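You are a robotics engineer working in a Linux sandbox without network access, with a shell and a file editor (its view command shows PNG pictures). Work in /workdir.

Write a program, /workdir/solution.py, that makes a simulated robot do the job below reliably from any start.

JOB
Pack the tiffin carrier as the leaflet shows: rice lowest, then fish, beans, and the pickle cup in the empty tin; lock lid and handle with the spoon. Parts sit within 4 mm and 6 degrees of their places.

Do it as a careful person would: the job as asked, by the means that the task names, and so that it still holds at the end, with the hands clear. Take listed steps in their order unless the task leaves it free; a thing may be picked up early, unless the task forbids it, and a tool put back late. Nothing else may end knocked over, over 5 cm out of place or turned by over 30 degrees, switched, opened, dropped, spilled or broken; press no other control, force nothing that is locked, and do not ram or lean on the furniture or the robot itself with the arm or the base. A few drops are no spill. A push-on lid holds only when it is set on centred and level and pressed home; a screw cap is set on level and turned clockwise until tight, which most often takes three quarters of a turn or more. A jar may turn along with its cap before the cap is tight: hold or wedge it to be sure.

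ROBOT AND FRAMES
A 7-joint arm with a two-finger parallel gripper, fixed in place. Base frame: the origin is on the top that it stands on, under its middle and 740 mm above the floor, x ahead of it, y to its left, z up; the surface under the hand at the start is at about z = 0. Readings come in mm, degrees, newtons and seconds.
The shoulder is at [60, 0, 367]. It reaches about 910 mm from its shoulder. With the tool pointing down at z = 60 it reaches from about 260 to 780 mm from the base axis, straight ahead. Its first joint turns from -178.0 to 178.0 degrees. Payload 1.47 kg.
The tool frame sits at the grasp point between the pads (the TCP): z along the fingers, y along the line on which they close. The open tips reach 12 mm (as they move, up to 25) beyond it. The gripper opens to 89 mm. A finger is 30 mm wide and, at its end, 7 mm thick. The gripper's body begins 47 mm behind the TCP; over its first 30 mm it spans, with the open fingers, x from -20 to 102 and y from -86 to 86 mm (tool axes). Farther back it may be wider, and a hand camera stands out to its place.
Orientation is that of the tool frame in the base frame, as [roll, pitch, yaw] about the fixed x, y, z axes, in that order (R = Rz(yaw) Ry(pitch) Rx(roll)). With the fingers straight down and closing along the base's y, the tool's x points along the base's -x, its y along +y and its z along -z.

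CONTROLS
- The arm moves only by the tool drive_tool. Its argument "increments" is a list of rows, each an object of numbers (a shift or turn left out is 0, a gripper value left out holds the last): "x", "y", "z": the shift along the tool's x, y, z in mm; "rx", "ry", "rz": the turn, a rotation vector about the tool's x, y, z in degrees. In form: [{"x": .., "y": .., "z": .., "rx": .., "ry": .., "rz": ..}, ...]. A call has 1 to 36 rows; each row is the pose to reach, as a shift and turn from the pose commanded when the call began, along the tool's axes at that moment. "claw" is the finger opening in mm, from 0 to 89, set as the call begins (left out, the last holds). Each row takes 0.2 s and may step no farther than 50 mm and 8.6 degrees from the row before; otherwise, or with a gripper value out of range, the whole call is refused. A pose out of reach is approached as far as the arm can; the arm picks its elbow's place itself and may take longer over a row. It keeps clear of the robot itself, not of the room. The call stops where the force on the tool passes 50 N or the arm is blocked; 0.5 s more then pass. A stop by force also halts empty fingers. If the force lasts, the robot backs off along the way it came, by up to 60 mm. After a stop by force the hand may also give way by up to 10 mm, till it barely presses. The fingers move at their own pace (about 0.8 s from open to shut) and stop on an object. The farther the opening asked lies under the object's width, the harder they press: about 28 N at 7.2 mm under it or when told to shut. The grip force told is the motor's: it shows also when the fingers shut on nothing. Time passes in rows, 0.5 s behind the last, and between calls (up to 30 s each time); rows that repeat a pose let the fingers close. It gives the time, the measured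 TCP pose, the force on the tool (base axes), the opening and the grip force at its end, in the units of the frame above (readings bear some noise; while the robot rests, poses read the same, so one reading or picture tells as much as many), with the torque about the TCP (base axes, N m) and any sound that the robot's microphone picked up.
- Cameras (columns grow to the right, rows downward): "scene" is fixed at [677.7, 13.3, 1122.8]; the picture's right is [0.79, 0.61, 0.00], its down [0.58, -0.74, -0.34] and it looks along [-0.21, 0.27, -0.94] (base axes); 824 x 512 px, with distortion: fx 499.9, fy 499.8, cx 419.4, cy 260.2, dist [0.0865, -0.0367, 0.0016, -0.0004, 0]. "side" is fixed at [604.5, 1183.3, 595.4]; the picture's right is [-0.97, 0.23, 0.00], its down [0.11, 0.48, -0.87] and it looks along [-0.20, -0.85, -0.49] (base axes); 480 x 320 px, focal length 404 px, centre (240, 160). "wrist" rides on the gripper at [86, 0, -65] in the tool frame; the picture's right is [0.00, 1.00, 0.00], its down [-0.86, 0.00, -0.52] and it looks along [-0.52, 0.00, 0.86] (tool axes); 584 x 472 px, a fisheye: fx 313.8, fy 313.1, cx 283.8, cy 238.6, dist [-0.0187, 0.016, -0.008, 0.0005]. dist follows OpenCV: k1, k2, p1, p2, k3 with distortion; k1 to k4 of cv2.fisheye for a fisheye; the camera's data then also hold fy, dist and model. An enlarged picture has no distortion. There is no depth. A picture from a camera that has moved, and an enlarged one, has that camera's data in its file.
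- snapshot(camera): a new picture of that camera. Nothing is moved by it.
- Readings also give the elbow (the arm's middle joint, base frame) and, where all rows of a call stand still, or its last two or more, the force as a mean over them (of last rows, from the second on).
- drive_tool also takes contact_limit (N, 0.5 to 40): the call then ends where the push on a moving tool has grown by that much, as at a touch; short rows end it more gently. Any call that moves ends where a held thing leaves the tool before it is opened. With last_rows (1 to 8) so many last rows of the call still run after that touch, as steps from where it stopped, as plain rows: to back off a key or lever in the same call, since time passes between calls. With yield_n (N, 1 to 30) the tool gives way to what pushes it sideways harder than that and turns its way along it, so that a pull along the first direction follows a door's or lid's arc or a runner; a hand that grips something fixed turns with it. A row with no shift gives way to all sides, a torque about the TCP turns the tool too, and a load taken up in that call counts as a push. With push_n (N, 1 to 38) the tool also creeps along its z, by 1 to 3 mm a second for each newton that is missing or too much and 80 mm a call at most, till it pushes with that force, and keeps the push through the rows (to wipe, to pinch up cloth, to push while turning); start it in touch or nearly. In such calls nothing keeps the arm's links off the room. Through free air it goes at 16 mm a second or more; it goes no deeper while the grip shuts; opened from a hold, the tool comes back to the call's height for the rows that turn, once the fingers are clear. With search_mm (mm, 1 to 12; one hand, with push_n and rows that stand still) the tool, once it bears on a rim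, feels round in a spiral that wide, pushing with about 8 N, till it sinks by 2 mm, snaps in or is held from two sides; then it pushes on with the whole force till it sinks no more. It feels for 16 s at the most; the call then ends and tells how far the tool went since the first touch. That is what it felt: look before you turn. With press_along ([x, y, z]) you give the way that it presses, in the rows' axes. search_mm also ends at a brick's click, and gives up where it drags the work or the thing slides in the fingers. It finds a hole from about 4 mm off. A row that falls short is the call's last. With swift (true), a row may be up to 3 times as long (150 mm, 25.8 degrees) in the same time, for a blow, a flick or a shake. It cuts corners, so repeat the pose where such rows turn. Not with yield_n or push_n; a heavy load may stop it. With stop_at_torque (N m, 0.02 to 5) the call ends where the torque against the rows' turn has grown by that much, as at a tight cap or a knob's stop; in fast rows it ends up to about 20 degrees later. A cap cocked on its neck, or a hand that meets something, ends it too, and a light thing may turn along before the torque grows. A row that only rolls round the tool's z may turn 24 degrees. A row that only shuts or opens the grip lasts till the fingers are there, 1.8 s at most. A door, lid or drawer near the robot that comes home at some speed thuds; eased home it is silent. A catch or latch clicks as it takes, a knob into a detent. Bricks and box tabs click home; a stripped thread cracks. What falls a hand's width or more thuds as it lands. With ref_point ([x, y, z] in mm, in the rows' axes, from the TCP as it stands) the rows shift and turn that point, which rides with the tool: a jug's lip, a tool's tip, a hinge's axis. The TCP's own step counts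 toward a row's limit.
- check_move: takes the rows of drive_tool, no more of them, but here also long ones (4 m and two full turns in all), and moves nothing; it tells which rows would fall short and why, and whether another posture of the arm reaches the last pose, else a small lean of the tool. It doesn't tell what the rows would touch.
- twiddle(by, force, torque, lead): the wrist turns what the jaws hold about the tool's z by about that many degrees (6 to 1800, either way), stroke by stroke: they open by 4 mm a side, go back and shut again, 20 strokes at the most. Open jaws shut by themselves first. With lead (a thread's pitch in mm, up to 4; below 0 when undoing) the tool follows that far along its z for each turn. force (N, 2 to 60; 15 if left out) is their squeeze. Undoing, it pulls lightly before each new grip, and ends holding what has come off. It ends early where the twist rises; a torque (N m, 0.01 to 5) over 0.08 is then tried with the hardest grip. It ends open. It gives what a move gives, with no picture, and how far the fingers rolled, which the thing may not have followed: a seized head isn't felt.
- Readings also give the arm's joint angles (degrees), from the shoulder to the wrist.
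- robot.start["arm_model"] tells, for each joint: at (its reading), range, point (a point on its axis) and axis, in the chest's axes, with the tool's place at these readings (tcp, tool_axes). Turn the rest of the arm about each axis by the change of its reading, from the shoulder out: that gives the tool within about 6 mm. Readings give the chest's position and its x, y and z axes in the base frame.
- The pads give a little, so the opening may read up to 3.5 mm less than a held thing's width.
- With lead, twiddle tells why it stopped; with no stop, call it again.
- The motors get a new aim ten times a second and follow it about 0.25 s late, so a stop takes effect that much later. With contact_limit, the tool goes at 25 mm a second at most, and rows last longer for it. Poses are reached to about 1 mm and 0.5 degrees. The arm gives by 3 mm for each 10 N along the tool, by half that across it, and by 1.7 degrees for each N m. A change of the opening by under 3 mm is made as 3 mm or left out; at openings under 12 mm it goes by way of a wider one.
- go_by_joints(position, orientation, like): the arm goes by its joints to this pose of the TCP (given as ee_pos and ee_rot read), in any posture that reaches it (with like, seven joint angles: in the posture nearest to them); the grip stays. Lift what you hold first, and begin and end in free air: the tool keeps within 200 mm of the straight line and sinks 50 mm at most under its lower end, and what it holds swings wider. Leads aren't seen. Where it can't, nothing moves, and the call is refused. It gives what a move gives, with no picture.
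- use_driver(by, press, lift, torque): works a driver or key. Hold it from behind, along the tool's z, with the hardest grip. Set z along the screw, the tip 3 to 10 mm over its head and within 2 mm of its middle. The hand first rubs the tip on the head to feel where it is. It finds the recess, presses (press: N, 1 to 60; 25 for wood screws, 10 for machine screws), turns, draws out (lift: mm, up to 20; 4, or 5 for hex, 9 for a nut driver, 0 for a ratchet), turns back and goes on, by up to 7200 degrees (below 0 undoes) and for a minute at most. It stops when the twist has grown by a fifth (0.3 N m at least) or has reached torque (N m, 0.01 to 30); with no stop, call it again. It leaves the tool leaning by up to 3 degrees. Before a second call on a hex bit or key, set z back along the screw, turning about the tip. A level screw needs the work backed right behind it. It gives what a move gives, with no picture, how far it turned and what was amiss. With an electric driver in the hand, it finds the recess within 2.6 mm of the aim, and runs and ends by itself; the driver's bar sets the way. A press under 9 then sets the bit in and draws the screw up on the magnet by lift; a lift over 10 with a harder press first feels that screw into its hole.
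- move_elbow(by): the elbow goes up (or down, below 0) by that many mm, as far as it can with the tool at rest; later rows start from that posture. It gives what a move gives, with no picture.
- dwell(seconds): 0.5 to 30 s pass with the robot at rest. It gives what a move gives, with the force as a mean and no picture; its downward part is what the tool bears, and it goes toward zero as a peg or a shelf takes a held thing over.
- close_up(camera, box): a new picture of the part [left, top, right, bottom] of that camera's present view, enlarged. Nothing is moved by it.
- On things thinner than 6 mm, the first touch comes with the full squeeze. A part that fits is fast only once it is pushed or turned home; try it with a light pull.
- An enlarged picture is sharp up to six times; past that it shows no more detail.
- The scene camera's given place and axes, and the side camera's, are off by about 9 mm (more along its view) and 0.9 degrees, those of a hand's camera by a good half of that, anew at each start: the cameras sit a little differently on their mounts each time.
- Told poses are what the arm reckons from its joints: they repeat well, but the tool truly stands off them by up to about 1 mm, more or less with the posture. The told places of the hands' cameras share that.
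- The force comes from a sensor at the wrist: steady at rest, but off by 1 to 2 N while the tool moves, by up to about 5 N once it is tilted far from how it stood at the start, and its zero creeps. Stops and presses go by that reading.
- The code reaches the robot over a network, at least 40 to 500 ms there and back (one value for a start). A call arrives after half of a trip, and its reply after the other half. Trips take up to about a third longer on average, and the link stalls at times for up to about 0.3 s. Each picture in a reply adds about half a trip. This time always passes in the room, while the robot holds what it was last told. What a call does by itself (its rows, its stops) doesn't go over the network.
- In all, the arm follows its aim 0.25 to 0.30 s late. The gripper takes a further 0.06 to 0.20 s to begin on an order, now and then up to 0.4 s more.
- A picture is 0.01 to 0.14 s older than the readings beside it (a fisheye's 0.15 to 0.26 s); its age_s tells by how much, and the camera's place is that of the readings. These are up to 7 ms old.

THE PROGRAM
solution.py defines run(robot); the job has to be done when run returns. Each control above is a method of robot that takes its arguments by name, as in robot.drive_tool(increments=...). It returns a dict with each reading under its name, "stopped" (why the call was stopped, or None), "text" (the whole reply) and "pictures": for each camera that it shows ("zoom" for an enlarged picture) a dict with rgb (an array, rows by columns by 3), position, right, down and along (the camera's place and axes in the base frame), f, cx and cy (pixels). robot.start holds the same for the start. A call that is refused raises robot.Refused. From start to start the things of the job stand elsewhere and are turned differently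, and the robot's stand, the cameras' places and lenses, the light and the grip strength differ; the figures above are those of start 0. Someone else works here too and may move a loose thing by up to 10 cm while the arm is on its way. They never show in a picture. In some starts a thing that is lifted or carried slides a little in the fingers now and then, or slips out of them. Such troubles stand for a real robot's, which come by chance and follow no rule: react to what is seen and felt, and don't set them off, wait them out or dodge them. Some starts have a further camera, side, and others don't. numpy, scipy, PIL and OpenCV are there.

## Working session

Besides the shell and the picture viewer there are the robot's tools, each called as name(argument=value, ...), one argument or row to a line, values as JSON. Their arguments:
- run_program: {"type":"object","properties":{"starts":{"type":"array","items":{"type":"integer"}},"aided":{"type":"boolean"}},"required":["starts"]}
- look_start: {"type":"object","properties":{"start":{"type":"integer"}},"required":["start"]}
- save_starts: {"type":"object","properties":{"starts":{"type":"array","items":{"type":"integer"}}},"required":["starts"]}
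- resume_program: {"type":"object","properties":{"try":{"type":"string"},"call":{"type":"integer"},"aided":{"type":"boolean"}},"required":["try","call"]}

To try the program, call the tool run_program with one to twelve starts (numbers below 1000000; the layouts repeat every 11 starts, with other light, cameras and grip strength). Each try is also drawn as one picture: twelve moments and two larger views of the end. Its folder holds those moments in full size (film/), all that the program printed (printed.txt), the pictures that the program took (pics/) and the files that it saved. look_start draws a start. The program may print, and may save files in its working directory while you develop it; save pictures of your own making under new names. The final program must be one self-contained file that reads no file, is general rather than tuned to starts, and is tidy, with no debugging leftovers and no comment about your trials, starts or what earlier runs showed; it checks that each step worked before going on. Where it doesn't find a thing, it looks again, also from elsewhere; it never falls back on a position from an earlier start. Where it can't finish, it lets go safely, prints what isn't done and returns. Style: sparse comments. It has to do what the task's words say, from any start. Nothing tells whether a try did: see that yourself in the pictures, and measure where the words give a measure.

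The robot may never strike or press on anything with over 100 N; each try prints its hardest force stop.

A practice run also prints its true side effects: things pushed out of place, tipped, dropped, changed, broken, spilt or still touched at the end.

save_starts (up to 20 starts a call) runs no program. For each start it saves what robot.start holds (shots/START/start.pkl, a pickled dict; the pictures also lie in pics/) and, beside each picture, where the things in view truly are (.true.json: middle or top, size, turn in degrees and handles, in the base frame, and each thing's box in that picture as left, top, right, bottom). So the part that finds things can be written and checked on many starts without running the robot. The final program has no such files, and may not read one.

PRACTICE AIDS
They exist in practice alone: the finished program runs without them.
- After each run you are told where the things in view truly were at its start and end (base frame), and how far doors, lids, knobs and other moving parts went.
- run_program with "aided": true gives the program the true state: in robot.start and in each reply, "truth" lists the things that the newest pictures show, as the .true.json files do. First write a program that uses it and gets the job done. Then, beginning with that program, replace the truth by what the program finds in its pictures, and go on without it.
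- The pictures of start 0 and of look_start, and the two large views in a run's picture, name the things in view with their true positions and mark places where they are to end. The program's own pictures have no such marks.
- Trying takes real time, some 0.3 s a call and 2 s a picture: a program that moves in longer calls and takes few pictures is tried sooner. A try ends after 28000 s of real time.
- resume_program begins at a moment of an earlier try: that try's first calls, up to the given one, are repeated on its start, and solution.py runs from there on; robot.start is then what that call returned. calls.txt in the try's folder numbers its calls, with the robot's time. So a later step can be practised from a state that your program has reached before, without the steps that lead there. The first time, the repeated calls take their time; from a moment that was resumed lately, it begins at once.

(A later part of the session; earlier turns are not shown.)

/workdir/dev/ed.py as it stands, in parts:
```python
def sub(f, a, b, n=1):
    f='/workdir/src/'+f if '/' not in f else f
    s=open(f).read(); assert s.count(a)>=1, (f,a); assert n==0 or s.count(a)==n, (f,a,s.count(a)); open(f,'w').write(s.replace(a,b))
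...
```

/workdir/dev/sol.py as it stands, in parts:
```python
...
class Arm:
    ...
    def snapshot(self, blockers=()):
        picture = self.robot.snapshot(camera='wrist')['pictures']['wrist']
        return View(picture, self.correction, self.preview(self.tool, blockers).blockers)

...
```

```bash
cd /workdir; sed -n 330,660p src/g_job.py
```

```text
    def take(self, name, grip):
        self.grab(name, grip)
        self.arm.line(lifted(self.arm.tool, 222 - self.at[name][2, 3] if self.on_carrier(name) else 20), 6)

    def still_held(self):
        return abs(self.arm.opening - self.grip.width) < 3

    def check_grasp(self):
        """Measures how the part sits in the fingers; gives how far that has changed."""
        arm, shape = self.arm, SHAPES[self.held]
        if not self.still_held():
            raise Trouble(f'the {self.held} slipped out')
        guess, pads = arm.tool @ self.grasp, arm.tool @ pose(z=14)
        view = arm.close_up(apply(guess, shape.edges[:, :3]), 12)
        view.blockers += self.solids('frame')
        for wide in (1, 3):
            guesses = [lifted(pads @ pose(pitch=pitch, roll=roll) @ inv(pads) @ guess, -drop)
                       for (pitch, roll), drop in product(((0, 0), (5, 0), (-5, 0), (0, 4), (0, -4)), (0, 4, 8))]
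            result = fit_best(view, shape, guesses, wide * np.array([1.5, 0.5, 1.5, 1, 1.5, 1]), inv(guess) @ pads)
            if result.support > SURE + 0.12:
                break
        if result.support < SURE:
            raise Trouble(f'the {self.held} is not seen in the fingers')
        self.grasp = inv(arm.tool) @ result.pose
        return norm(apply(guess, shape.edges[:, :3]) - apply(result.pose, shape.edges[:, :3]), axis=1).max()

    def open_spots(self, name):
        """Flat poses at a few places on the table that have room around them and are not far from the part."""
        points = from_polar([(b, r, 10, 0, 0, 0) for b, r in product(range(-100, 101, 5), range(260, 640, 30))])[:, :3, 3]
        size = max(norm(hull(s)[:, :2], axis=1).max() for s in SHAPES[name].solids)
        free = np.min([gap(s, points + [0, 0, z]) for solids, _ in self.around(name) for s in solids for z in (0, 70)], 0)
        price = (4 * brink(self.sides, points) + norm(points - self.at[name][:3, 3], axis=1) / 250
                 - np.minimum(free - size, 120) / 40 + BLOCKED * (free < size + 15))
        spots = []
        while len(spots) < 8 and price.min() < BLOCKED / 2:
            spots.append(points[price.argmin()])
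            price[norm(points - spots[-1], axis=1) < 90] = BLOCKED
        if not spots:
            raise Trouble(f'there is no room for the {name}')
        return np.array([pose(x, y, 0, yaw) for (x, y, _), yaw in product(spots, range(0, 360, 20))])

    def prospect(self, name, places, fallen):
        """How hard it will be to go on with the part from each of these places."""
        part = PARTS[name]
        grips = [grip for grip in part.fallen if grip.righting] if fallen else part.grips
        costs = [self.reach_cost(name, places @ grip.tool, grip) + (20 if fallen else self.packing_cost(name, grip))
                 for grip in grips]
        return np.minimum(np.min(costs, 0), 30 if fallen else 10)

    def rescue(self, name):
        """Moves a part that can't be packed from where it lies to a better place, and rights it if it can."""
        part, fallen, spots = PARTS[name], self.fallen(name), self.open_spots(name)
        homes = []
        if name == 'spoon' and 'rest' in self.at:
            homes = [self.at['rest'] @ pose(yaw=yaw) @ pose(13, 0, 20 if fallen else 14.2) for yaw in (0, 180)]
        alike = np.array([*spots, *homes]) @ self.shape(name).lie
        prospects = self.prospect(name, alike, fallen), self.prospect(name, spots, False) if fallen else None
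        options = [(np.inf, None, None, None)]
        for cost, grip in self.ranked(name, part.fallen if fallen else part.grips + part.spare)[:12]:
            for places, way, prospect in zip((alike, spots), ([grip.tool], grip.righting), prospects):
                if way:
                    costs = np.max([self.reach_cost(name, places @ tool, grip) for tool in way], 0)
                    costs += cost + prospect + norm(places[:, :2, 3] - self.at[name][:2, 3], axis=1) / 500
                    options.append((costs.min(), grip, places[costs.argmin()], way))
        cost, grip, place, way = cheapest(options)
        if cost >= BLOCKED:
            raise Trouble(f'the {name} is out of reach')
        self.take(name, grip)
        self.set_down(place, way)

    # ---- placing

    def let_go(self, place):
        self.arm.grip(self.grip.release)
        self.at[self.held], self.held = place, None

    def set_down(self, place, way):
        """Puts the held part down; way has the tool's poses in the part's frame, from the first touch on."""
        arm = self.arm
        self.travel(lifted(place @ way[0], 20))
        arm.line(lifted(place @ way[0], -1 - self.grip.creep), 2, contact_limit=3)
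        for tool in way[1:]:
            arm.line(place @ tool, 4, contact_limit=6)
        self.let_go(place)
        arm.line(arm.tool @ pose(z=-45), 8)

    def sight(self, goal):
        """Measures the frame afresh on the way to this tool pose, from where the load doesn't hide it."""
        for attempt in range(3):
            frame, solids, room, options = self.at['frame'], self.solids('frame'), self.room(), []
            points = apply(frame, SHAPES['frame'].edges[::3, :3])
            offsets = (product((60, 100, 140), (-150, -110, 110, 150), (15, 45)) if self.held == 'spoon' else
                       product((-20, -50, -80), (-70, -35, 0, 35, 70), (15, 45)))
            for x, y, z in offsets:
                tool = goal.copy()
                tool[:3, 3] = (pose(*frame[:2, 3], goal[2, 3] + z, heading(goal)) @ pose(x, y))[:3, 3]
                seen = self.arm.preview(tool, self.load()).sees(points, solids).mean()
                way = apart(tool, goal)[0] + apart(tool, self.arm.tool)[0] / 2
                options.append((0.3 * room.cost(tool) - 4 * seen + way / 250 + brink(self.sides, tool[:3, 3]), tool))
            self.travel(sorted(options, key=lambda option: option[0])[4 * attempt][1])
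            if self.measure('frame') or self.spot('frame'):
                return
        raise Trouble('the frame is not to be seen')

    def aim(self, place, point=(0, 0, 0)):
        """Brings the held part to a pose, following any slide in the fingers; most exactly at this point of it."""
        arm = self.arm
        for _ in range(3):
            arm.settle(place @ inv(self.grasp), 8)
            if self.check_grasp() < 1.2:
                break
        else:
            arm.settle(place @ inv(self.grasp), 8)
        for _ in range(3):
            miss = (place - arm.tool @ self.grasp)[:3] @ [*point, 1]
            if norm(miss) > 0.35 and not arm.line(pose(*miss) @ arm.tool):
                raise Trouble('the arm was stopped')

    def approach(self, name):
        """Carries the held part to the start of its way into the carrier; gives that way."""
        for _ in range(3):
            frame = self.at['frame']
            cost, way = self.placing(name, self.grasp, self.grip.release)
            if cost >= BLOCKED:
                raise Trouble(f'no way to bring the {name} into the carrier')
            self.sight(frame @ way[0] @ inv(self.grasp))
            self.check_grasp()
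            if max(apart(frame, self.at['frame'])) < 10:
                if name == 'spoon':
                    self.travel(self.at['frame'] @ way[0] @ inv(self.grasp))
                self.aim(self.at['frame'] @ way[0])
                return way
        raise Trouble('the frame keeps moving')

    def lower(self, name):
        """Lowers the held part over the uprights onto its seat and lets it go."""
        arm = self.arm
        for _ in range(4):
            seat = self.at['frame'] @ self.approach(name)[-1]
            start, height = arm.tool, seat[2, 3]
            goal = lifted(start, height - (start @ self.grasp)[2, 3])
            try:
                for above, step, limit in ((max(165 - height, 6), 3, 4), (6, 5, 4), (5, 1, 4), (-4, 1.5, 5)):
                    if not arm.line(lifted(goal, above), step, contact_limit=limit):
                        break
                if (arm.tool @ self.grasp)[2, 3] > height + 2 or not self.still_held():
                    self.check_grasp()
                if (arm.tool @ self.grasp)[2, 3] < height + 2:
                    return self.let_go(seat)
            finally:
                arm.line(lifted(arm.tool, start[2, 3] - arm.tool[2, 3]), 5 if self.held else 12)
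        raise Trouble(f'the {name} does not go down')

    def slide(self, side, pitch, depth, step, limit):
        """Moves the held spoon along its way through the windows; False if it meets something."""
        arm, frame, force = self.arm, self.at['frame'], self.arm.force
        start = -(inv(frame @ pose(yaw=side) @ WINDOW) @ arm.tool @ self.grasp @ pose(TIP, 0, 6.25))[0, 3]
        held = inv(frame @ threaded(side, pitch, start)) @ arm.tool
        depths = np.linspace(start, depth, int(abs(depth - start) / step) + 2)[1:]
        return (arm.drive([frame @ threaded(side, pitch, d) @ held for d in depths], contact_limit=limit)
                and norm((arm.force - force)[:2]) < limit - 0.5)

    def thread(self):
        """Brings the held spoon's tip through both windows; gives the side from which."""
        for rise in (0.5, -1, 2, 0.5):
            way = self.approach('spoon')
            side, pitch = heading(way[-1]), polar(way[0])[4]
            self.sight_window(side)
            with suppress(Trouble):
                for before, through in ((-7, 12), (100, 120)):
                    if not self.slide(side, pitch, before, 4, 3):
                        break
                    raised = pose(BOWL, pitch=rise / 2.9) @ pose(-BOWL)
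                    self.aim(self.at['frame'] @ threaded(side, pitch, before) @ raised, (TIP, 0, 6))
                    if not self.slide(side, pitch, through, 1.5, 3):
                        break
                else:
                    return side
            if not self.still_held():
                raise Trouble('the spoon slipped out')
            self.slide(side, pitch, -22, 3, 15)
        raise Trouble('the spoon does not go through')

    def lock(self):
        """Slides the held spoon through both windows and lets it go."""
        arm = self.arm
        self.slide(self.thread(), 0, SPOON_HOME, 2, 5)
        arm.line(lifted(arm.tool, -1.2), 1)
        self.let_go(arm.tool @ self.grasp)
        arm.line(arm.tool @ pose(z=-45), 6)

    def nudge(self, name):
        """Shifts the cup in its tin, or the spoon in the windows, to its place."""
        arm, place = self.arm, self.at['frame'] @ self.seat(name)
        miss = place[:2, 3] - self.at[name][:2, 3]
        options = self.ranked(name, [grip._replace(opening=grip.release) for grip in PARTS[name].grips])
        if not options:
            raise Trouble(f'the {name} is out of reach')
        self.grab(name, options[0][1])
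        start = arm.tool
        for goal in (lifted(start, 1), pose(*miss, 1) @ start, pose(*miss) @ start):
            arm.line(goal, 1.5, contact_limit=5)
        self.let_go(place)
        arm.line(lifted(arm.tool, 270 - arm.tool[2, 3]), 8)

    def sight_window(self, side):
        """Measures the near window in the same view as the spoon's tip."""
        window = self.at['frame'] @ pose(yaw=side) @ WINDOW
        view = self.arm.close_up(window[None, :3, 3], 32, self.load())
        result = fit(view, SHAPES['frame'].edges, self.carrier().solids, self.at['frame'], [0.3, 1.5, 1, 0, 0, 0], window)
        if result.support > SURE:
            self.at['frame'] = result.pose

    def seat(self, name):
        """Where on the carrier a part belongs, the way round that it is."""
        side = 180 * round((heading(self.at[name]) - heading(self.at['frame'])) / 180)
        return pose(z=PARTS[name].seat, yaw=side) @ pose(SPOON_SHIFT * (name == 'spoon'))

    def check_seat(self, name):
        """Looks at the carrier from above; the part counts as packed only if it sits at its place."""
        shape = SHAPES[name]
        self.at['frame'] = lifted(self.at['frame'], -self.at['frame'][2, 3])
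        self.packed[name] = seat = self.seat(name)
        try:
            self.travel(self.viewpoint('frame'))
            self.measure('frame')
        finally:
            del self.packed[name]
        place = self.at['frame'] @ seat
        view = self.arm.close_up(apply(place, shape.edges[:, :3]), 30 if name == 'cup' else 12)
        view.blockers += self.solids('frame') if name == 'spoon' else moved(UPRIGHTS, self.at['frame'])
        result = max((fit(view, shape.edges, shape.solids, place, [wide, wide, 0.3, 1, 1, 2 * (name != 'cup')])
                      for wide in (2, 8)), key=lambda r: r.support)
        shift, turn = apart(place, result.pose)
        del self.at[name]
        if result.support > SURE and shift < (2.3 if name in SHIFTY else 3.5) and turn < 5:
            self.packed[name] = seat
        elif result.support > SURE:
            self.at[name] = result.pose
        return name in self.packed

    # ---- the steps

    def prepare(self):
        arm = self.arm
        arm.line(lifted(arm.tool, 380 - arm.tool[2, 3]), 20)
        score, T = self.candidates(View(self.robot.start['pictures']['scene']), 'frame')[0]
        self.at['frame'] = T if score > 0.5 else pose(*arm.tool[:2, 3])
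        self.persist(self.calibrate)

    def fetch(self, name):
        """Finds a loose part and takes it in a grip that will do for packing."""
        for _ in range(6):
            self.survey()
            self.find(name)
            if name == 'spoon' and 'rest' in self.at:
                self.spot('rest')
            options = [(cost + self.packing_cost(name, grip), grip) for cost, grip in self.ranked(name, PARTS[name].grips)[:12]]
            if options and not self.fallen(name) and cheapest(options)[0] < BLOCKED:
                self.take(name, cheapest(options)[1])
                return self.check_grasp()
            self.rescue(name)
        raise Trouble(f'the {name} is out of reach')

    def pack(self, name):
        for _ in range(4):
            if self.on_carrier(name) and self.check_seat(name):
                return
            if self.on_carrier(name) and name in SHIFTY:
                self.nudge(name)
            else:
                self.fetch(name)
                self.lock() if name == 'spoon' else self.lower(name)
        raise Trouble(f'the {name} does not sit at its place')

    def persist(self, step):
        for tries_left in reversed(range(8)):
            try:
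                return step()
            except (Trouble, self.robot.Refused) as trouble:
                print(f'Trouble: {trouble}.')
                self.free_hand()
                if not tries_left:
                    raise

    def free_hand(self):
        """Sets down what is still held, if possible where it was taken, and draws the hand back."""
        arm = self.arm
        with suppress(Trouble, self.robot.Refused):
            if self.held and self.still_held():
                self.set_down(self.at[self.held], [inv(self.grasp)])
        with suppress(Trouble, self.robot.Refused):
            if self.held and self.still_held():
                arm.line(lifted(arm.tool, -(arm.tool @ self.grasp)[2, 3]), 4, contact_limit=3)
        if self.held:
            name, last = self.held, arm.tool @ self.grasp
            self.let_go(pose(*last[:2, 3], 0, heading(last)))
            self.lost.add(name)
            self.at[name][2, 3] = PARTS[name].seat * self.on_carrier(name)
        with suppress(Trouble, self.robot.Refused):
            backs = np.array([arm.tool @ pose(z=-45 * k) for k in range(6)])
            clearance = self.room().clearance(backs)[:, :-3].min(1)
            arm.line(backs[np.argmax(np.minimum(clearance, 15))], 8)


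def run(robot):
    job = Job(robot)
    try:
        job.prepare()
        for name in PARTS:
            job.persist(lambda: job.pack(name))
        print('The carrier is packed and locked.')
    except (Trouble, robot.Refused) as trouble:
        print(f'Not done ({trouble}):', ', '.join(name for name in PARTS if name not in job.packed))
```

```bash
cd /workdir; cat dev/resume.py dev/dbg.py dev/build.py dev/lg dev/t_res.py dev/ex8.py; cat dev/vv.py
```

```text
# resume.py RUN CALL [experiment.py]: builds solution.py that goes on from that call
import sys,re,glob,subprocess,numpy as np
run,call=sys.argv[1],int(sys.argv[2])
d=glob.glob(f'/workdir/runs/{run}*')[0]; f=glob.glob(d+'/log.txt') or [d+'/printed.txt']
num=lambda s:[float(x) for x in s.split()]
packed={}; cal=fr=None; at={}; last=None
for l in open(f[0]):
    m=re.match(r'\[(\d+) \d+\] (.*)',l)
    if not m: continue
    if int(m[1])>call: break
    t=m[2]
    if t.startswith('calib'): cal=num(re.findall(r'\[([^\]]*)\]',t)[0])
    if t.startswith('survey'): at.update(eval(t[7:]))
    if t.startswith('measure frame') and float(t.split()[3])>.42: fr=num(re.findall(r'\[([^\]]*)\]',t)[0])
    if t.startswith('let go'): last=t.split()[2]
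    if t.startswith('seat'): packed[last]=1
subprocess.run(['python3','/workdir/dev/build.py','/workdir/dev/dbg.py'])
s=open('/workdir/solution.py').read()
s+=f'''
def _prep(j):
    j.arm.correction = twist(np.array({cal}) / [1, 1, 1, 10, 10, 10])
    j.at = {{n: pose(*p, 14 * (n == 'spoon'), a + 1e-3) for n, (p, a) in {at}.items() if n not in {list(packed)}}}
    j.at['frame'] = pose({fr[0]}, {fr[1]}, 0, {fr[3]})
    j.calibrated = True
    j.packed = {{n: pose(z=PARTS[n].seat) for n in {list(packed)}}}
    _log('calib', np.array({cal})); _log('survey', {at})
Job.prepare = _prep
_pack = Job.pack
Job.pack = lambda j, n: None if n in j.packed else _pack(j, n)
_run2 = run
def run(robot):
    st = robot.drive_tool(increments=[{{}}]); st = dict(st); st['pictures'] = dict(robot.snapshot(camera='wrist')['pictures'])
    class R:
        start = st; Refused = robot.Refused
        def __getattr__(s, k): return getattr(robot, k)
    _CLK[1] = {call} + 2
    _run2(R())
'''
if len(sys.argv)>3: s+=open(sys.argv[3]).read()
open('/workdir/solution.py','w').write(s)
# ---- development tracing (never part of the final file)
import pickle as _pk, time as _time, inspect as _insp, traceback as _tb
np.set_printoptions(precision=1, suppress=True, linewidth=200)
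_LF = [None]; _LAST = [None]; _N = [0]; _J = [None]; _TRUTH = {}; _T0 = _time.time(); _CLK = [0, 0]
_SH = {'carrier frame': 'frame', 'rice tin': 'rice', 'chilli fish tin': 'fish', 'bean tin': 'beans', 'empty tin': 'empty', 'pickle cup': 'cup', 'carrier lid': 'lid', 'carrying handle': 'handle', 'locking spoon': 'spoon', 'spoon rest': 'rest'}
def _show(T): return np.r_[T[:3, 3], Rotation.from_matrix(T[:3, :3]).as_euler('ZYX', degrees=True)]
_print = print
def _log(*a):
    with open('log.txt', 'a') as f: _print('[%d %.0f]' % (_CLK[1], _CLK[0]), *a, file=f)
def print(*a): _log(*a); _print(*a)
class _Robot:
    def __init__(s, r): s.r = r; s.start = r.start; s.Refused = r.Refused
    def __getattr__(s, k):
        def f(**kw):
            r = getattr(s.r, k)(**kw); _CLK[0] = r.get('clock', _CLK[0]); _CLK[1] += 1
            for t in r.get('truth') or []:
                n = _SH.get(t['name'], t['name']); new = (t['centre'][:2], t['foot_top_z'][0], t['yaw'], t['tilt'])
                if n in _TRUTH and _J[0] and n != _J[0].held and (norm(np.subtract(new[0], _TRUTH[n][0])) > 3 or abs(new[1] - _TRUTH[n][1]) > 3) and n != _LAST[0]:
                    _log('  ** MOVED', n, _TRUTH[n], '->', new)
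                _TRUTH[n] = new
            if _J[0] and _J[0].held: _LAST[0] = _J[0].held
            if r.get('stopped') or 'short' in r.get('text', '') or 'sound' in r.get('text', '') or 'heard' in r.get('text', ''):
                _log('  !', k, r.get('stopped'), [l for l in r['text'].split('\n') if 'short' in l or 'sound' in l or 'heard' in l], r['ee_pos'], 'F', r['ft_force'], 'w', r['grip_width'], 'q', np.round(r['joint angles']))
            if k in ('move_elbow', 'go_by_joints'): _log('  ', k, np.round(r['joint angles']))
            return r
        return f
_fit = fit
def fit(view, edges, solids, guess, spread, pivot=None):
    r = _fit(view, edges, solids, guess, spread, pivot)
    who = [f.function for f in _insp.stack(0)[1:6] if f.function[0] not in '<_']
    if not hasattr(view, 'n'):
        _N[0] += 1; view.n = _N[0]; view.fits = []
    view.fits.append(dict(edges=edges, solids=[tuple(s) for s in solids], guess=guess, spread=spread, pivot=pivot, fit=tuple(r), who=who))
    p = dict(view.picture); p['rgb'] = cv2.imencode('.jpg', p['rgb'], [1, 98, cv2.IMWRITE_JPEG_SAMPLING_FACTOR, cv2.IMWRITE_JPEG_SAMPLING_FACTOR_444])[1]
    j = _J[0]
    _pk.dump(dict(pic=p, camera=view.camera, blockers=[tuple(s) for s in view.blockers], fits=view.fits, tool=j.arm.tool, held=j.held, packed=list(j.packed), truth=dict(_TRUTH)), open('v%03d.pkl' % view.n, 'wb'))
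    _LF[0] = r
    return r
def _wrap(cls, name, after):
    old = getattr(cls, name)
    def new(self, *a, **k):
        try: r = old(self, *a, **k)
        except Trouble as e:
            _log('  x', name, e); raise
        after(self, r, *a, **k); return r
    setattr(cls, name, new)
def _lastfit(): return _LF[0]
_fs = fit_spoon
def fit_spoon(*a):
    _LF[0] = _fs(*a); return _LF[0]
def _m(j, r, name, *a, **k): _log('measure', name, 'v%d' % _N[0], '%.2f' % _LF[0].support, _show(_LF[0].pose)[:6 if name == 'spoon' or j.fallen(name) else 4], _TRUTH.get(name, ''))
_wrap(Job, 'measure', _m)
_sv = Job.survey
def _s(j, *a):
    old = dict(j.at); _sv(j, *a)
    ch = {n: (T[:2, 3].round().tolist(), round(heading(T))) for n, T in j.at.items() if n not in old or old[n] is not T}
    bad = {n: (T[:2, 3].round().tolist(), _TRUTH[n][0]) for n, T in j.at.items() if n in _TRUTH and n != j.held and norm(T[:2, 3] - _TRUTH[n][0]) > 25}
    _log('survey', ch)
    if bad: _log('  ** WRONG', bad)
Job.survey = _s
_wrap(Job, 'calibrate', lambda j, r: _log('calib', untwist(j.arm.correction) * [1, 1, 1, 10, 10, 10], _show(j.at['frame'])[:4]))
_wrap(Job, 'check_grasp', lambda j, r: _log('grasp', j.held, 'v%d' % _N[0], '%.2f d=%.1f' % (_LF[0].support, r), 'off', untwist(j.grasp @ j._grip), 'at', _show(j.arm.tool @ j.grasp), _TRUTH.get(j.held, ''), 'F', j.arm.force, 'w', j.arm.opening))
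_take = Job.grab
def _t(j, name, grip):
    j._grip = grip.tool; _log('take', name, 'polar', polar(j.at[name] @ grip.tool), 'grip', _show(grip.tool)); return _take(j, name, grip)
Job.grab = _t
_lg = Job.let_go
def _l(j, *a):
    _log('let go', j.held, _show(inv(j.at['frame']) @ j.arm.tool @ j.grasp), 'F', j.arm.force, 'w', j.arm.opening, 'q', np.round(j.arm.joints)); _lg(j, *a)
Job.let_go = _l
_ap = apart
def apart(A, B):
    if _insp.stack(0)[1].function == 'check_seat': _log('seat v%d %.2f' % (_N[0], _LF[0].support), untwist(inv(A) @ B))
    return _ap(A, B)
_wrap(Job, 'sight_window', lambda j, r, *a: _log('window v%d' % _N[0], '%.2f' % _LF[0].support, _show(j.at['frame'])[:4], 'polar', polar(j.arm.tool)))
_sd = Job.set_down
def _d(j, place, way):
    _log('set down', j.held, _show(place), 'polar', polar(place @ way[0]), 'w', j.arm.opening); return _sd(j, place, way)
Job.set_down = _d
_cand = Job.candidates
def _c(j, view, name):
    r = _cand(j, view, name)
    if not hasattr(view, 'sc'):
        view.sc = []; _N[0] += 1; view.k = _N[0]
        p = dict(view.picture); p['rgb'] = cv2.imencode('.jpg', p['rgb'], [1, 98, cv2.IMWRITE_JPEG_SAMPLING_FACTOR, cv2.IMWRITE_JPEG_SAMPLING_FACTOR_444])[1]
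        _pk.dump(dict(pic=p, camera=view.camera, blockers=[tuple(s) for s in view.blockers], fits=[], tool=j.arm.tool, held=j.held, packed=list(j.packed), truth=dict(_TRUTH)), open('v%03d.pkl' % view.k, 'wb'))
    view.sc.append('%s %.2f' % (name, r[0][0]))
    if name == 'leaflet' or 'nearby' in [f.function for f in _insp.stack(0)[1:3]]: _log('search v%d' % view.k, view.picture.get('model'), *view.sc)
    return r
Job.candidates = _c
_init = Job.__init__
def _i(j, robot): _J[0] = j; _init(j, robot)
Job.__init__ = _i
_run = run
def run(robot):
    try: _run(_Robot(robot))
    except Exception: print(_tb.format_exc())
    _log('real time %.0f' % (_time.time() - _T0))
import glob,sys
s='\n'.join(open(f).read().rstrip('\n')+'\n' for f in sorted(glob.glob('/workdir/src/*.py')))
s=s.replace('\n\n# -----','\n\n\n# -----').replace('\n\n\n\n','\n\n\n').replace('\n\n\n\n','\n\n\n')
open('/workdir/dev/sol.py','w').write(s)
if len(sys.argv)>1:
    if sys.argv[1]!='final': s+='\n\n'+open(sys.argv[1]).read()
    open('/workdir/solution.py','w').write(s)
#!/bin/bash
# lg RUN [from-pattern] : compact log
f=$(ls -d /workdir/runs/$1*/ | tail -1)log.txt
sed -n "/${2:-.}/,\$p" $f | sed 's/stopped in row \([0-9]*\): the force.*got/touch row \1/; s/; the commanded pose is now the measured one//; s/  */ /g' | cut -c1-${W:-210}
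from tv import *
import sol
class Rb:
    def __init__(s,k): s.start=pickle.load(open(f'/workdir/shots/{k}/start.pkl','rb'))
def job(k,name):
    L=layout(k); j=Job(Rb(k))
    j.at={n:pose(*v[:2],14.2*(n=='spoon'),v[2]) for n,v in L.items()}
    for n in PARTS:
        if n==name: break
        j.packed[n]=pose(z=PARTS[n].seat); del j.at[n]
    return j
def dry(j,name,route=False):
    steps=[]
    def take(n,g): j.grip=g; j.g0=j.at[n]@g.tool
    def sd(place,way):
        q0,q1=polar(j.g0),polar(place@way[0]); j.at[name]=place
        steps.append('%s[r%d s%d p%d/%d > r%d s%d p%d/%d z%d]'%('R' if way is j.grip.righting else 'M',q0[1],*q0[3:],q1[1],*q1[3:],place[2,3]))
    j.take=take; j.set_down=sd
    for _ in range(6):
        o=[(c+j.packing_cost(name,g),g) for c,g in j.ranked(name,PARTS[name].grips)[:12]]
        if o and not j.fallen(name) and cheapest(o)[0]<BLOCKED: return True,steps
        try: j.rescue(name)
        except Trouble as e: return False,steps+[str(e)]
    return False,steps
if __name__=='__main__':
    mode=sys.argv[1]; rng=np.random.default_rng(1); ok=n=0; t=time.time(); ns=[]
    for it in range(int(sys.argv[2])):
        k=it%11
        name={'move':list(PARTS)[rng.integers(7)]}.get(mode,mode.rstrip('F'))
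        j=job(k,name); size=45 if name=='cup' else 62
        for _ in range(200):
            a=rng.uniform(0,6.283)
            if mode=='move': T=pose(*(j.at[name][:2,3]+rng.uniform(60,100)*np.array([np.cos(a),np.sin(a)])),0,heading(j.at[name]))
            else:
                T=pose(*(j.at['frame'][:2,3]+rng.uniform(70,220)*np.array([np.cos(a),np.sin(a)])),0,rng.uniform(0,360))
                T=T@(FALLEN[name].lie if mode.endswith('F') else pose(z=-2.2,pitch=-1.7) if name=='spoon' else np.eye(4))
            pts=np.vstack([hull(s) for s in moved(SHAPES[name].solids,T)])
            if min(gap(s,pts).min() for ss,_ in j.around(name) for s in ss)>2 and brink(j.sides,T[:3,3])<0.8: break
        j.at[name]=T; good,steps=dry(j,name); ok+=good; n+=1; ns.append(len(steps))
        if not good or len(sys.argv)>3 and steps: print(k,name,T[:2,3].round(),'r',polar(T)[1].round(),'df',norm(T[:2,3]-j.at['frame'][:2,3]).round(),good,*steps)
    print(mode,ok,'/',n,np.bincount(ns),'%.0fs'%(time.time()-t))

def _ex(robot):
    j = Job(robot); j.prepare(); arm = j.arm
    def tr():
        robot.snapshot(camera='wrist'); robot.snapshot(camera='scene'); _log('truth', _TRUTH['spoon'], 'w', arm.opening, 'q', np.round(arm.joints), 'F', arm.force, 'tool', _show(arm.tool))
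    tr()
    j.at['rest'] = pose(547, -78, 0, 55)
    (x, y), _, yaw, _ = _TRUTH['spoon']
    S = pose(x, y, 19.5, yaw); del j.at['spoon']     # x to the bowl, z up (dome up), rim at z = 0
    arm.grip(44)
    def gr(lean): return pose(BOWL, 0, 1, 180, lean, 180) @ pose(6, 0, -17)
    g = gr(-50)
    _log('tool z', (S @ g)[:3, 2], 'cam', (S @ g @ arm.mount)[:3, 3], polar(S @ g))
    arm.travel(S @ g @ pose(z=-45), Room(j.around('rest') + [(TABLE, 10)], 44))
    arm.settle(S @ g @ pose(z=-45)); tr()
    arm.line(S @ g, 4, contact_limit=4)
    arm.grip(0); tr()
    arm.line(lifted(arm.tool, 50), 4); tr()
    j.held, j.grasp = 'spoon', inv(g)
    room = Room(j.around('rest') + [(TABLE, 10)], 30)
    opts = []
    for yaw in range(0, 360, 30):
        P = pose(380, -230, 2, yaw) @ pose(70)
        D = P @ pose(pitch=-125) @ pose(-TIP)
        c = room.cost(D @ g)
        opts.append((c + abs(wrap(polar(D @ g)[3] - polar(arm.tool)[3])) / 300, P))
    P = cheapest(opts)[1]
    D = P @ pose(pitch=-125) @ pose(-TIP)
    arm.travel(lifted(D, 20) @ g, Room(j.around(rest=30) + [(TABLE, 18)], 30, moved([box((-94, 94), (-15, 15), (0, 7))], inv(g)), j.sides)); tr()
    arm.line(lifted(D, -3) @ g, 3, contact_limit=1.5); tr()
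    for phi, th in ((140, 72), (150, 62), (160, 52), (170, 42)):
        E = P @ pose(pitch=-phi) @ pose(-TIP)
        T = E @ gr(-(phi - th))
        arm.line(T, 4, contact_limit=6); tr()
    arm.grip(44); tr()
    arm.line(arm.tool @ pose(z=-50), 8); tr()
def run(robot):
    st = robot.drive_tool(increments=[{}]); st = dict(st); st['pictures'] = dict(robot.snapshot(camera='wrist')['pictures']); st['pictures'].update(robot.snapshot(camera='scene')['pictures'])
    class R:
        start = st; Refused = robot.Refused
        def __getattr__(s, k): return getattr(robot, k)
    try: _ex(_Robot(R()))
    except Exception: print(_tb.format_exc())
    pass
import sys,pickle,glob; sys.path.insert(0,'/workdir/dev')
from tv import *
def loadv(run,n):
    d=pickle.load(open(sorted(glob.glob(f'/workdir/runs/{run}*/v{n:03d}.pkl'))[0],'rb'))
    p=dict(d['pic']); p['rgb']=cv2.imdecode(p['rgb'],1)
    v=View(p,blockers=[Solid(*s) for s in d['blockers']]); v.camera=d['camera']; v.d=d
    for f in d['fits']:
        f['solids']=[Solid(*s) for s in f['solids']]; f['fit']=Fit(*f['fit'])
    return v
if __name__=='__main__':
    run=sys.argv[1]; ims=[]
    for a in sys.argv[2:]:
        n,_,i=a.partition(':'); v=loadv(run,int(n)); F=v.d['fits']
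        k=min(760/v.size[0],620/v.size[1])
        if F and i!='r':
            f=F[int(i or -1)]; ims.append(overlay(v,f['edges'],f['solids'],f['fit'],k,f"v{n} {f['who'][0]}"))
            print(n,f['who'],show(f['guess']),show(f['fit'].pose),f['fit'].support)
        else: ims.append(cv2.resize(v.picture['rgb'][:,:,::-1],None,fx=k,fy=k,interpolation=cv2.INTER_CUBIC))
    tile(ims,min(len(ims),2),'/workdir/pics/o.png')
```

```bash
cd /workdir; python3 - <<'E'
import sys; sys.path.insert(0,'dev')
from ed import *
sub('/workdir/dev/resume.py',"st['pictures'] = dict(robot.snapshot(camera='wrist')['pictures'])","st['pictures'] = dict(robot.snapshot(camera='wrist')['pictures']); st['pictures'].update(robot.snapshot(camera='scene')['pictures'])")
sub('/workdir/dev/resume.py',"_CLK[1] = {call} + 2","_CLK[1] = {call} + 3")
E
cat dev/ed.py; W=200 dev/lg 018_start12 | sed -n '/take handle/,$p' | head -70
```

```text
def sub(f, a, b, n=1):
    f='/workdir/src/'+f if '/' not in f else f
    s=open(f).read(); assert s.count(a)>=1, (f,a); assert n==0 or s.count(a)==n, (f,a,s.count(a)); open(f,'w').write(s.replace(a,b))
def between(f, a, b, new):
    f='/workdir/src/'+f if '/' not in f else f
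    s=open(f).read(); assert s.count(a)==1,(a,s.count(a)); i=s.index(a); j=s.index(b,i+1) if b else len(s); open(f,'w').write(s[:i]+new+s[j:])
[291 661] take handle polar [ 26.6 687.9 60. -24.6 0. 0. ] grip [ 0. 0. 60. 0. 0. 180.]
[294 667] measure handle v104 0.64 [675.7 307.9 -0. 1.8] ([676.0, 308.0], 0.0, -178.0, 0)
[300 678] x check_grasp the handle slipped out
[300 678] Trouble: the handle slipped out.
[300 678] let go handle [ 44.4 -402.3 24. -136.1 0. 0.2] F [ 0.3 -0.4 3. ] q [ 18. 64. 15. 60. -16. 58. 31.]
[304 690] measure frame v105 0.64 [441.5 -20.1 0.2 138. ] ([442.0, -19.0], 0.0, -42.0, 0)
[306 690] search v106 fisheye handle 0.92 spoon 0.93 rest 0.60 leaflet 0.06
[306 690] search v107 radial handle 0.82 spoon 0.94 rest 0.56 leaflet 0.60
[306 690] survey {'frame': ([442.0, -20.0], 138)}
[308 707] search v108 fisheye handle 0.87
[309 707] measure handle v109 0.64 [678.3 308.5 -0.1 2. ] ([679.0, 309.0], 0.0, -178.0, 0)
[309 707] take handle polar [ 26.5 691. 60. -24.5 0. 0. ] grip [ 0. 0. 60. 0. 0. 180.]
[312 713] measure handle v110 0.64 [678.8 309.2 -0.3 1.7] ([679.0, 309.0], 0.0, -178.0, 0)
[319 725] grasp handle v111 0.63 d=1.8 off [ 1.1 -0.4 0.7 -1. -0.7 0.2] at [678.6 309.3 19.9 1.9 0.8 -0.5] ([679.0, 309.0], 20.0, -178.0, 0) F [ 0.4 -0.3 -1. ] w 16.8
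[320 733] ! drive_tool stopped in row 22: the held thing left the tool ['heard: thud'] [473.6, 46.3, 296.4] F [-0.3, -0.2, 0.1] w 0.0 q [ 2. -9. 4. 132. 1. 55. 48.]
[320 733] Trouble: the arm was stopped.
[320 733] let go handle [ 19.2 -71.4 235.8 -179.9 -0.3 0.1] F [-0.3 -0.2 0.1] q [ 2. -9. 4. 132. 1. 55. 48.]
[324 740] measure frame v112 0.63 [441.3 -20.2 0.1 138. ] ([442.0, -19.0], 0.0, -42.0, 0)
[326 740] search v113 fisheye handle 0.35 spoon 0.93 rest 0.60 leaflet 0.06
[326 740] search v114 radial handle 0.39 spoon 0.94 rest 0.56 leaflet 0.60
[326 740] survey {'frame': ([441.0, -20.0], 138)}
[328 756] search v115 fisheye handle 0.38
[329 756] measure handle v116 0.17 [451.7 40. 0. 4.5] ([470.0, 61.0], -4.0, 159.0, 96)
[330 756] measure handle v117 0.11 [103.1 37. 0.1 105.5] ([470.0, 61.0], -4.0, 159.0, 96)
[332 763] measure frame v118 0.64 [441.4 -19.6 -0.4 138. ] ([442.0, -19.0], 0.0, -42.0, 0)
[334 763] search v119 fisheye handle 0.36 spoon 0.93 rest 0.60 leaflet 0.07
[334 763] search v120 radial handle 0.38 spoon 0.94 rest 0.56 leaflet 0.59
[336 778] measure frame v121 0.67 [440.6 -19.4 0.4 138.6] ([442.0, -19.0], 0.0, -42.0, 0)
[338 778] search v122 fisheye handle 0.33 spoon 0.66 rest 0.20 leaflet 0.28
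[338 778] search v123 radial handle 0.40 spoon 0.94 rest 0.56 leaflet 0.50
[340 794] measure frame v124 0.74 [441.3 -21.4 0.3 138.1] ([442.0, -19.0], 0.0, -42.0, 0)
[342 794] search v125 fisheye handle 0.42 spoon 0.92 rest 0.53 leaflet 0.04
[342 794] search v126 radial handle 0.55 spoon 0.94 rest 0.56 leaflet 0.56
[342 794] survey {'frame': ([441.0, -21.0], 138), 'handle': ([168.0, -452.0], 56)}
[342 794] ** WRONG {'handle': ([168.0, -452.0], [470.0, 61.0])}
[344 809] search v127 fisheye handle 0.44
[345 809] measure handle v128 0.09 [ 58.1 -94.5 0.1 40.1] ([470.0, 61.0], -4.0, 159.0, 96)
[346 809] measure handle v129 0.13 [-213. -356.2 0.1 154.8] ([470.0, 61.0], -4.0, 159.0, 96)
[348 816] measure frame v130 0.64 [441.6 -20.5 0.2 137.9] ([442.0, -19.0], 0.0, -42.0, 0)
[350 816] search v131 fisheye handle 0.33 spoon 0.92 rest 0.59 leaflet 0.07
[350 816] search v132 radial handle 0.39 spoon 0.92 rest 0.54 leaflet 0.59
[352 832] measure frame v133 0.68 [441.2 -19. 0.4 138.7] ([442.0, -19.0], 0.0, -42.0, 0)
[354 832] search v134 fisheye handle 0.35 spoon 0.66 rest 0.20 leaflet 0.28
[354 832] search v135 radial handle 0.40 spoon 0.94 rest 0.55 leaflet 0.48
[356 849] measure frame v136 0.73 [441. -21.6 0.4 138.1] ([442.0, -19.0], 0.0, -42.0, 0)
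[358 849] search v137 fisheye handle 0.36 spoon 0.92 rest 0.54 leaflet 0.04
[358 849] search v138 radial handle 0.55 spoon 0.94 rest 0.55 leaflet 0.59
[358 849] survey {'frame': ([441.0, -22.0], 138)}
[358 849] ** WRONG {'handle': ([168.0, -452.0], [470.0, 61.0])}
[360 865] search v139 fisheye handle 0.34
[361 865] measure handle v140 0.07 [ 72.9 -133.7 0. 60.1] ([470.0, 61.0], -4.0, 159.0, 96)
[362 865] measure handle v141 0.12 [-218.5 -323.7 0.1 159.9] ([470.0, 61.0], -4.0, 159.0, 96)
[362 865] Trouble: the handle is not to be seen.
[365 874] measure frame v142 0.64 [441.5 -19.8 -0.3 138. ] ([442.0, -19.0], 0.0, -42.0, 0)
[367 874] search v143 fisheye handle 0.36 spoon 0.93 rest 0.60 leaflet 0.06
[367 874] search v144 radial handle 0.40 spoon 0.94 rest 0.56 leaflet 0.59
[367 874] survey {'frame': ([441.0, -20.0], 138)}
[367 874] ** WRONG {'handle': ([168.0, -452.0], [470.0, 61.0])}
[369 889] search v145 fisheye handle 0.34
[370 889] measure handle v146 0.19 [-117.2 -416.7 -0.2 135. ] ([470.0, 61.0], -4.0, 159.0, 96)
[371 889] measure handle v147 0.13 [-212.6 -323.7 -0.2 -16.6] ([470.0, 61.0], -4.0, 159.0, 96)
[373 896] measure frame v148 0.62 [441.4 -19.8 -0.1 138. ] ([442.0, -19.0], 0.0, -42.0, 0)
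[375 896] search v149 fisheye handle 0.35 spoon 0.93 rest 0.59 leaflet 0.06
[375 896] search v150 radial handle 0.40 spoon 0.94 rest 0.56 leaflet 0.59
[377 911] measure frame v151 0.66 [440.8 -19.1 0.4 138.6] ([442.0, -19.0], 0.0, -42.0, 0)
[379 911] search v152 fisheye handle 0.30 spoon 0.65 rest 0.20 leaflet 0.29
[379 911] search v153 radial handle 0.40 spoon 0.94 rest 0.56 leaflet 0.50
[381 928] measure frame v154 0.72 [441.1 -21.5 0.3 138. ] ([442.0, -19.0], 0.0, -42.0, 0)
[383 928] search v155 fisheye handle 0.39 spoon 0.92 rest 0.55 leaflet 0.04
[383 928] search v156 radial handle 0.56 spoon 0.94 rest 0.56 leaflet 0.56
```

```bash
cd /workdir; python3 dev/resume.py 018_start12 322; tail -22 solution.py
```

```text
    try: _run(_Robot(robot))
    except Exception: print(_tb.format_exc())
    _log('real time %.0f' % (_time.time() - _T0))

def _prep(j):
    j.arm.correction = twist(np.array([-4.2, -1.1, -3.7, -2.1, 6.9, 3.5]) / [1, 1, 1, 10, 10, 10])
    j.at = {n: pose(*p, 14 * (n == 'spoon'), a + 1e-3) for n, (p, a) in {'frame': ([442.0, -20.0], 138), 'spoon': ([558.0, -96.0], 52), 'cup': ([314.0, -292.0], 0), 'handle': ([674.0, 308.0], 176), 'lid': ([146.0, -312.0], 0), 'beans': ([262.0, -112.0], 0), 'rice': ([382.0, -200.0], 0), 'fish': ([686.0, 60.0], 0), 'empty': ([534.0, 164.0], 0), 'leaflet': ([418.0, 324.0], 44), 'rest': ([546.0, -112.0], 54)}.items() if n not in ['rice', 'fish', 'beans', 'empty', 'cup', 'lid']}
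    j.at['frame'] = pose(441.5, -20.1, 0, 138.0)
    j.calibrated = True
    j.packed = {n: pose(z=PARTS[n].seat) for n in ['rice', 'fish', 'beans', 'empty', 'cup', 'lid']}
    _log('calib', np.array([-4.2, -1.1, -3.7, -2.1, 6.9, 3.5])); _log('survey', {'frame': ([442.0, -20.0], 138), 'spoon': ([558.0, -96.0], 52), 'cup': ([314.0, -292.0], 0), 'handle': ([674.0, 308.0], 176), 'lid': ([146.0, -312.0], 0), 'beans': ([262.0, -112.0], 0), 'rice': ([382.0, -200.0], 0), 'fish': ([686.0, 60.0], 0), 'empty': ([534.0, 164.0], 0), 'leaflet': ([418.0, 324.0], 44), 'rest': ([546.0, -112.0], 54)})
Job.prepare = _prep
_pack = Job.pack
Job.pack = lambda j, n: None if n in j.packed else _pack(j, n)
_run2 = run
def run(robot):
    st = robot.drive_tool(increments=[{}]); st = dict(st); st['pictures'] = dict(robot.snapshot(camera='wrist')['pictures']); st['pictures'].update(robot.snapshot(camera='scene')['pictures'])
    class R:
        start = st; Refused = robot.Refused
        def __getattr__(s, k): return getattr(robot, k)
    _CLK[1] = 322 + 3
    _run2(R())
```

resume_program(
  try="018_start12",
  call=322,
  aided=true,
)

```text
start 12: the program ran to its end; ended at 1513 s after 309 calls; force stops 0; side effects: none; picture: runs/023_start12/film.png
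truly, at the start (base frame, mm): carrier frame middle [442.0, -19.0, 106.0], turned -41.0 degrees; rice tin middle [382.0, -203.0, 23.0], turned 146.0 degrees; chilli fish tin middle [682.0, 58.0, 23.0], turned 20.0 degrees; bean tin middle [259.0, -111.0, 23.0], turned 49.0 degrees; empty tin middle [532.0, 160.0, 23.0], turned -66.0 degrees; pickle cup middle [318.0, -296.0, 15.0], turned -68.0 degrees; carrier lid middle [151.0, -312.0, 13.0], turned -131.0 degrees; carrying handle middle [676.0, 308.0, 30.0], turned -178.0 degrees; locking spoon middle [557.0, -99.0, 19.0], turned 53.0 degrees; spoon rest middle [549.0, -109.0, 10.0], turned 53.0 degrees
truly, at the end (base frame, mm): carrier frame middle [448.0, -17.0, 106.0], turned -48.0 degrees; rice tin middle [447.0, -16.0, 27.0], turned 132.0 degrees; chilli fish tin middle [447.0, -17.0, 67.0], turned -48.0 degrees; bean tin middle [448.0, -17.0, 107.0], turned -47.0 degrees; empty tin middle [448.0, -16.0, 147.0], turned -47.0 degrees; pickle cup middle [445.0, -16.0, 144.0], turned -26.0 degrees; carrier lid middle [447.0, -16.0, 177.0], turned -49.0 degrees; carrying handle middle [448.0, -19.0, 207.0], turned -48.0 degrees; locking spoon middle [458.0, -27.0, 190.0], turned -47.0 degrees; spoon rest middle [549.0, -109.0, 10.0], turned 53.0 degrees
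Trouble: the arm was stopped.
Trouble: the arm was stopped.
Trouble: the arm was stopped.
Trouble: the arm was stopped.
Trouble: the arm was stopped.
Trouble: the arm was stopped.
Trouble: the arm was stopped.
The carrier is packed and locked.
```

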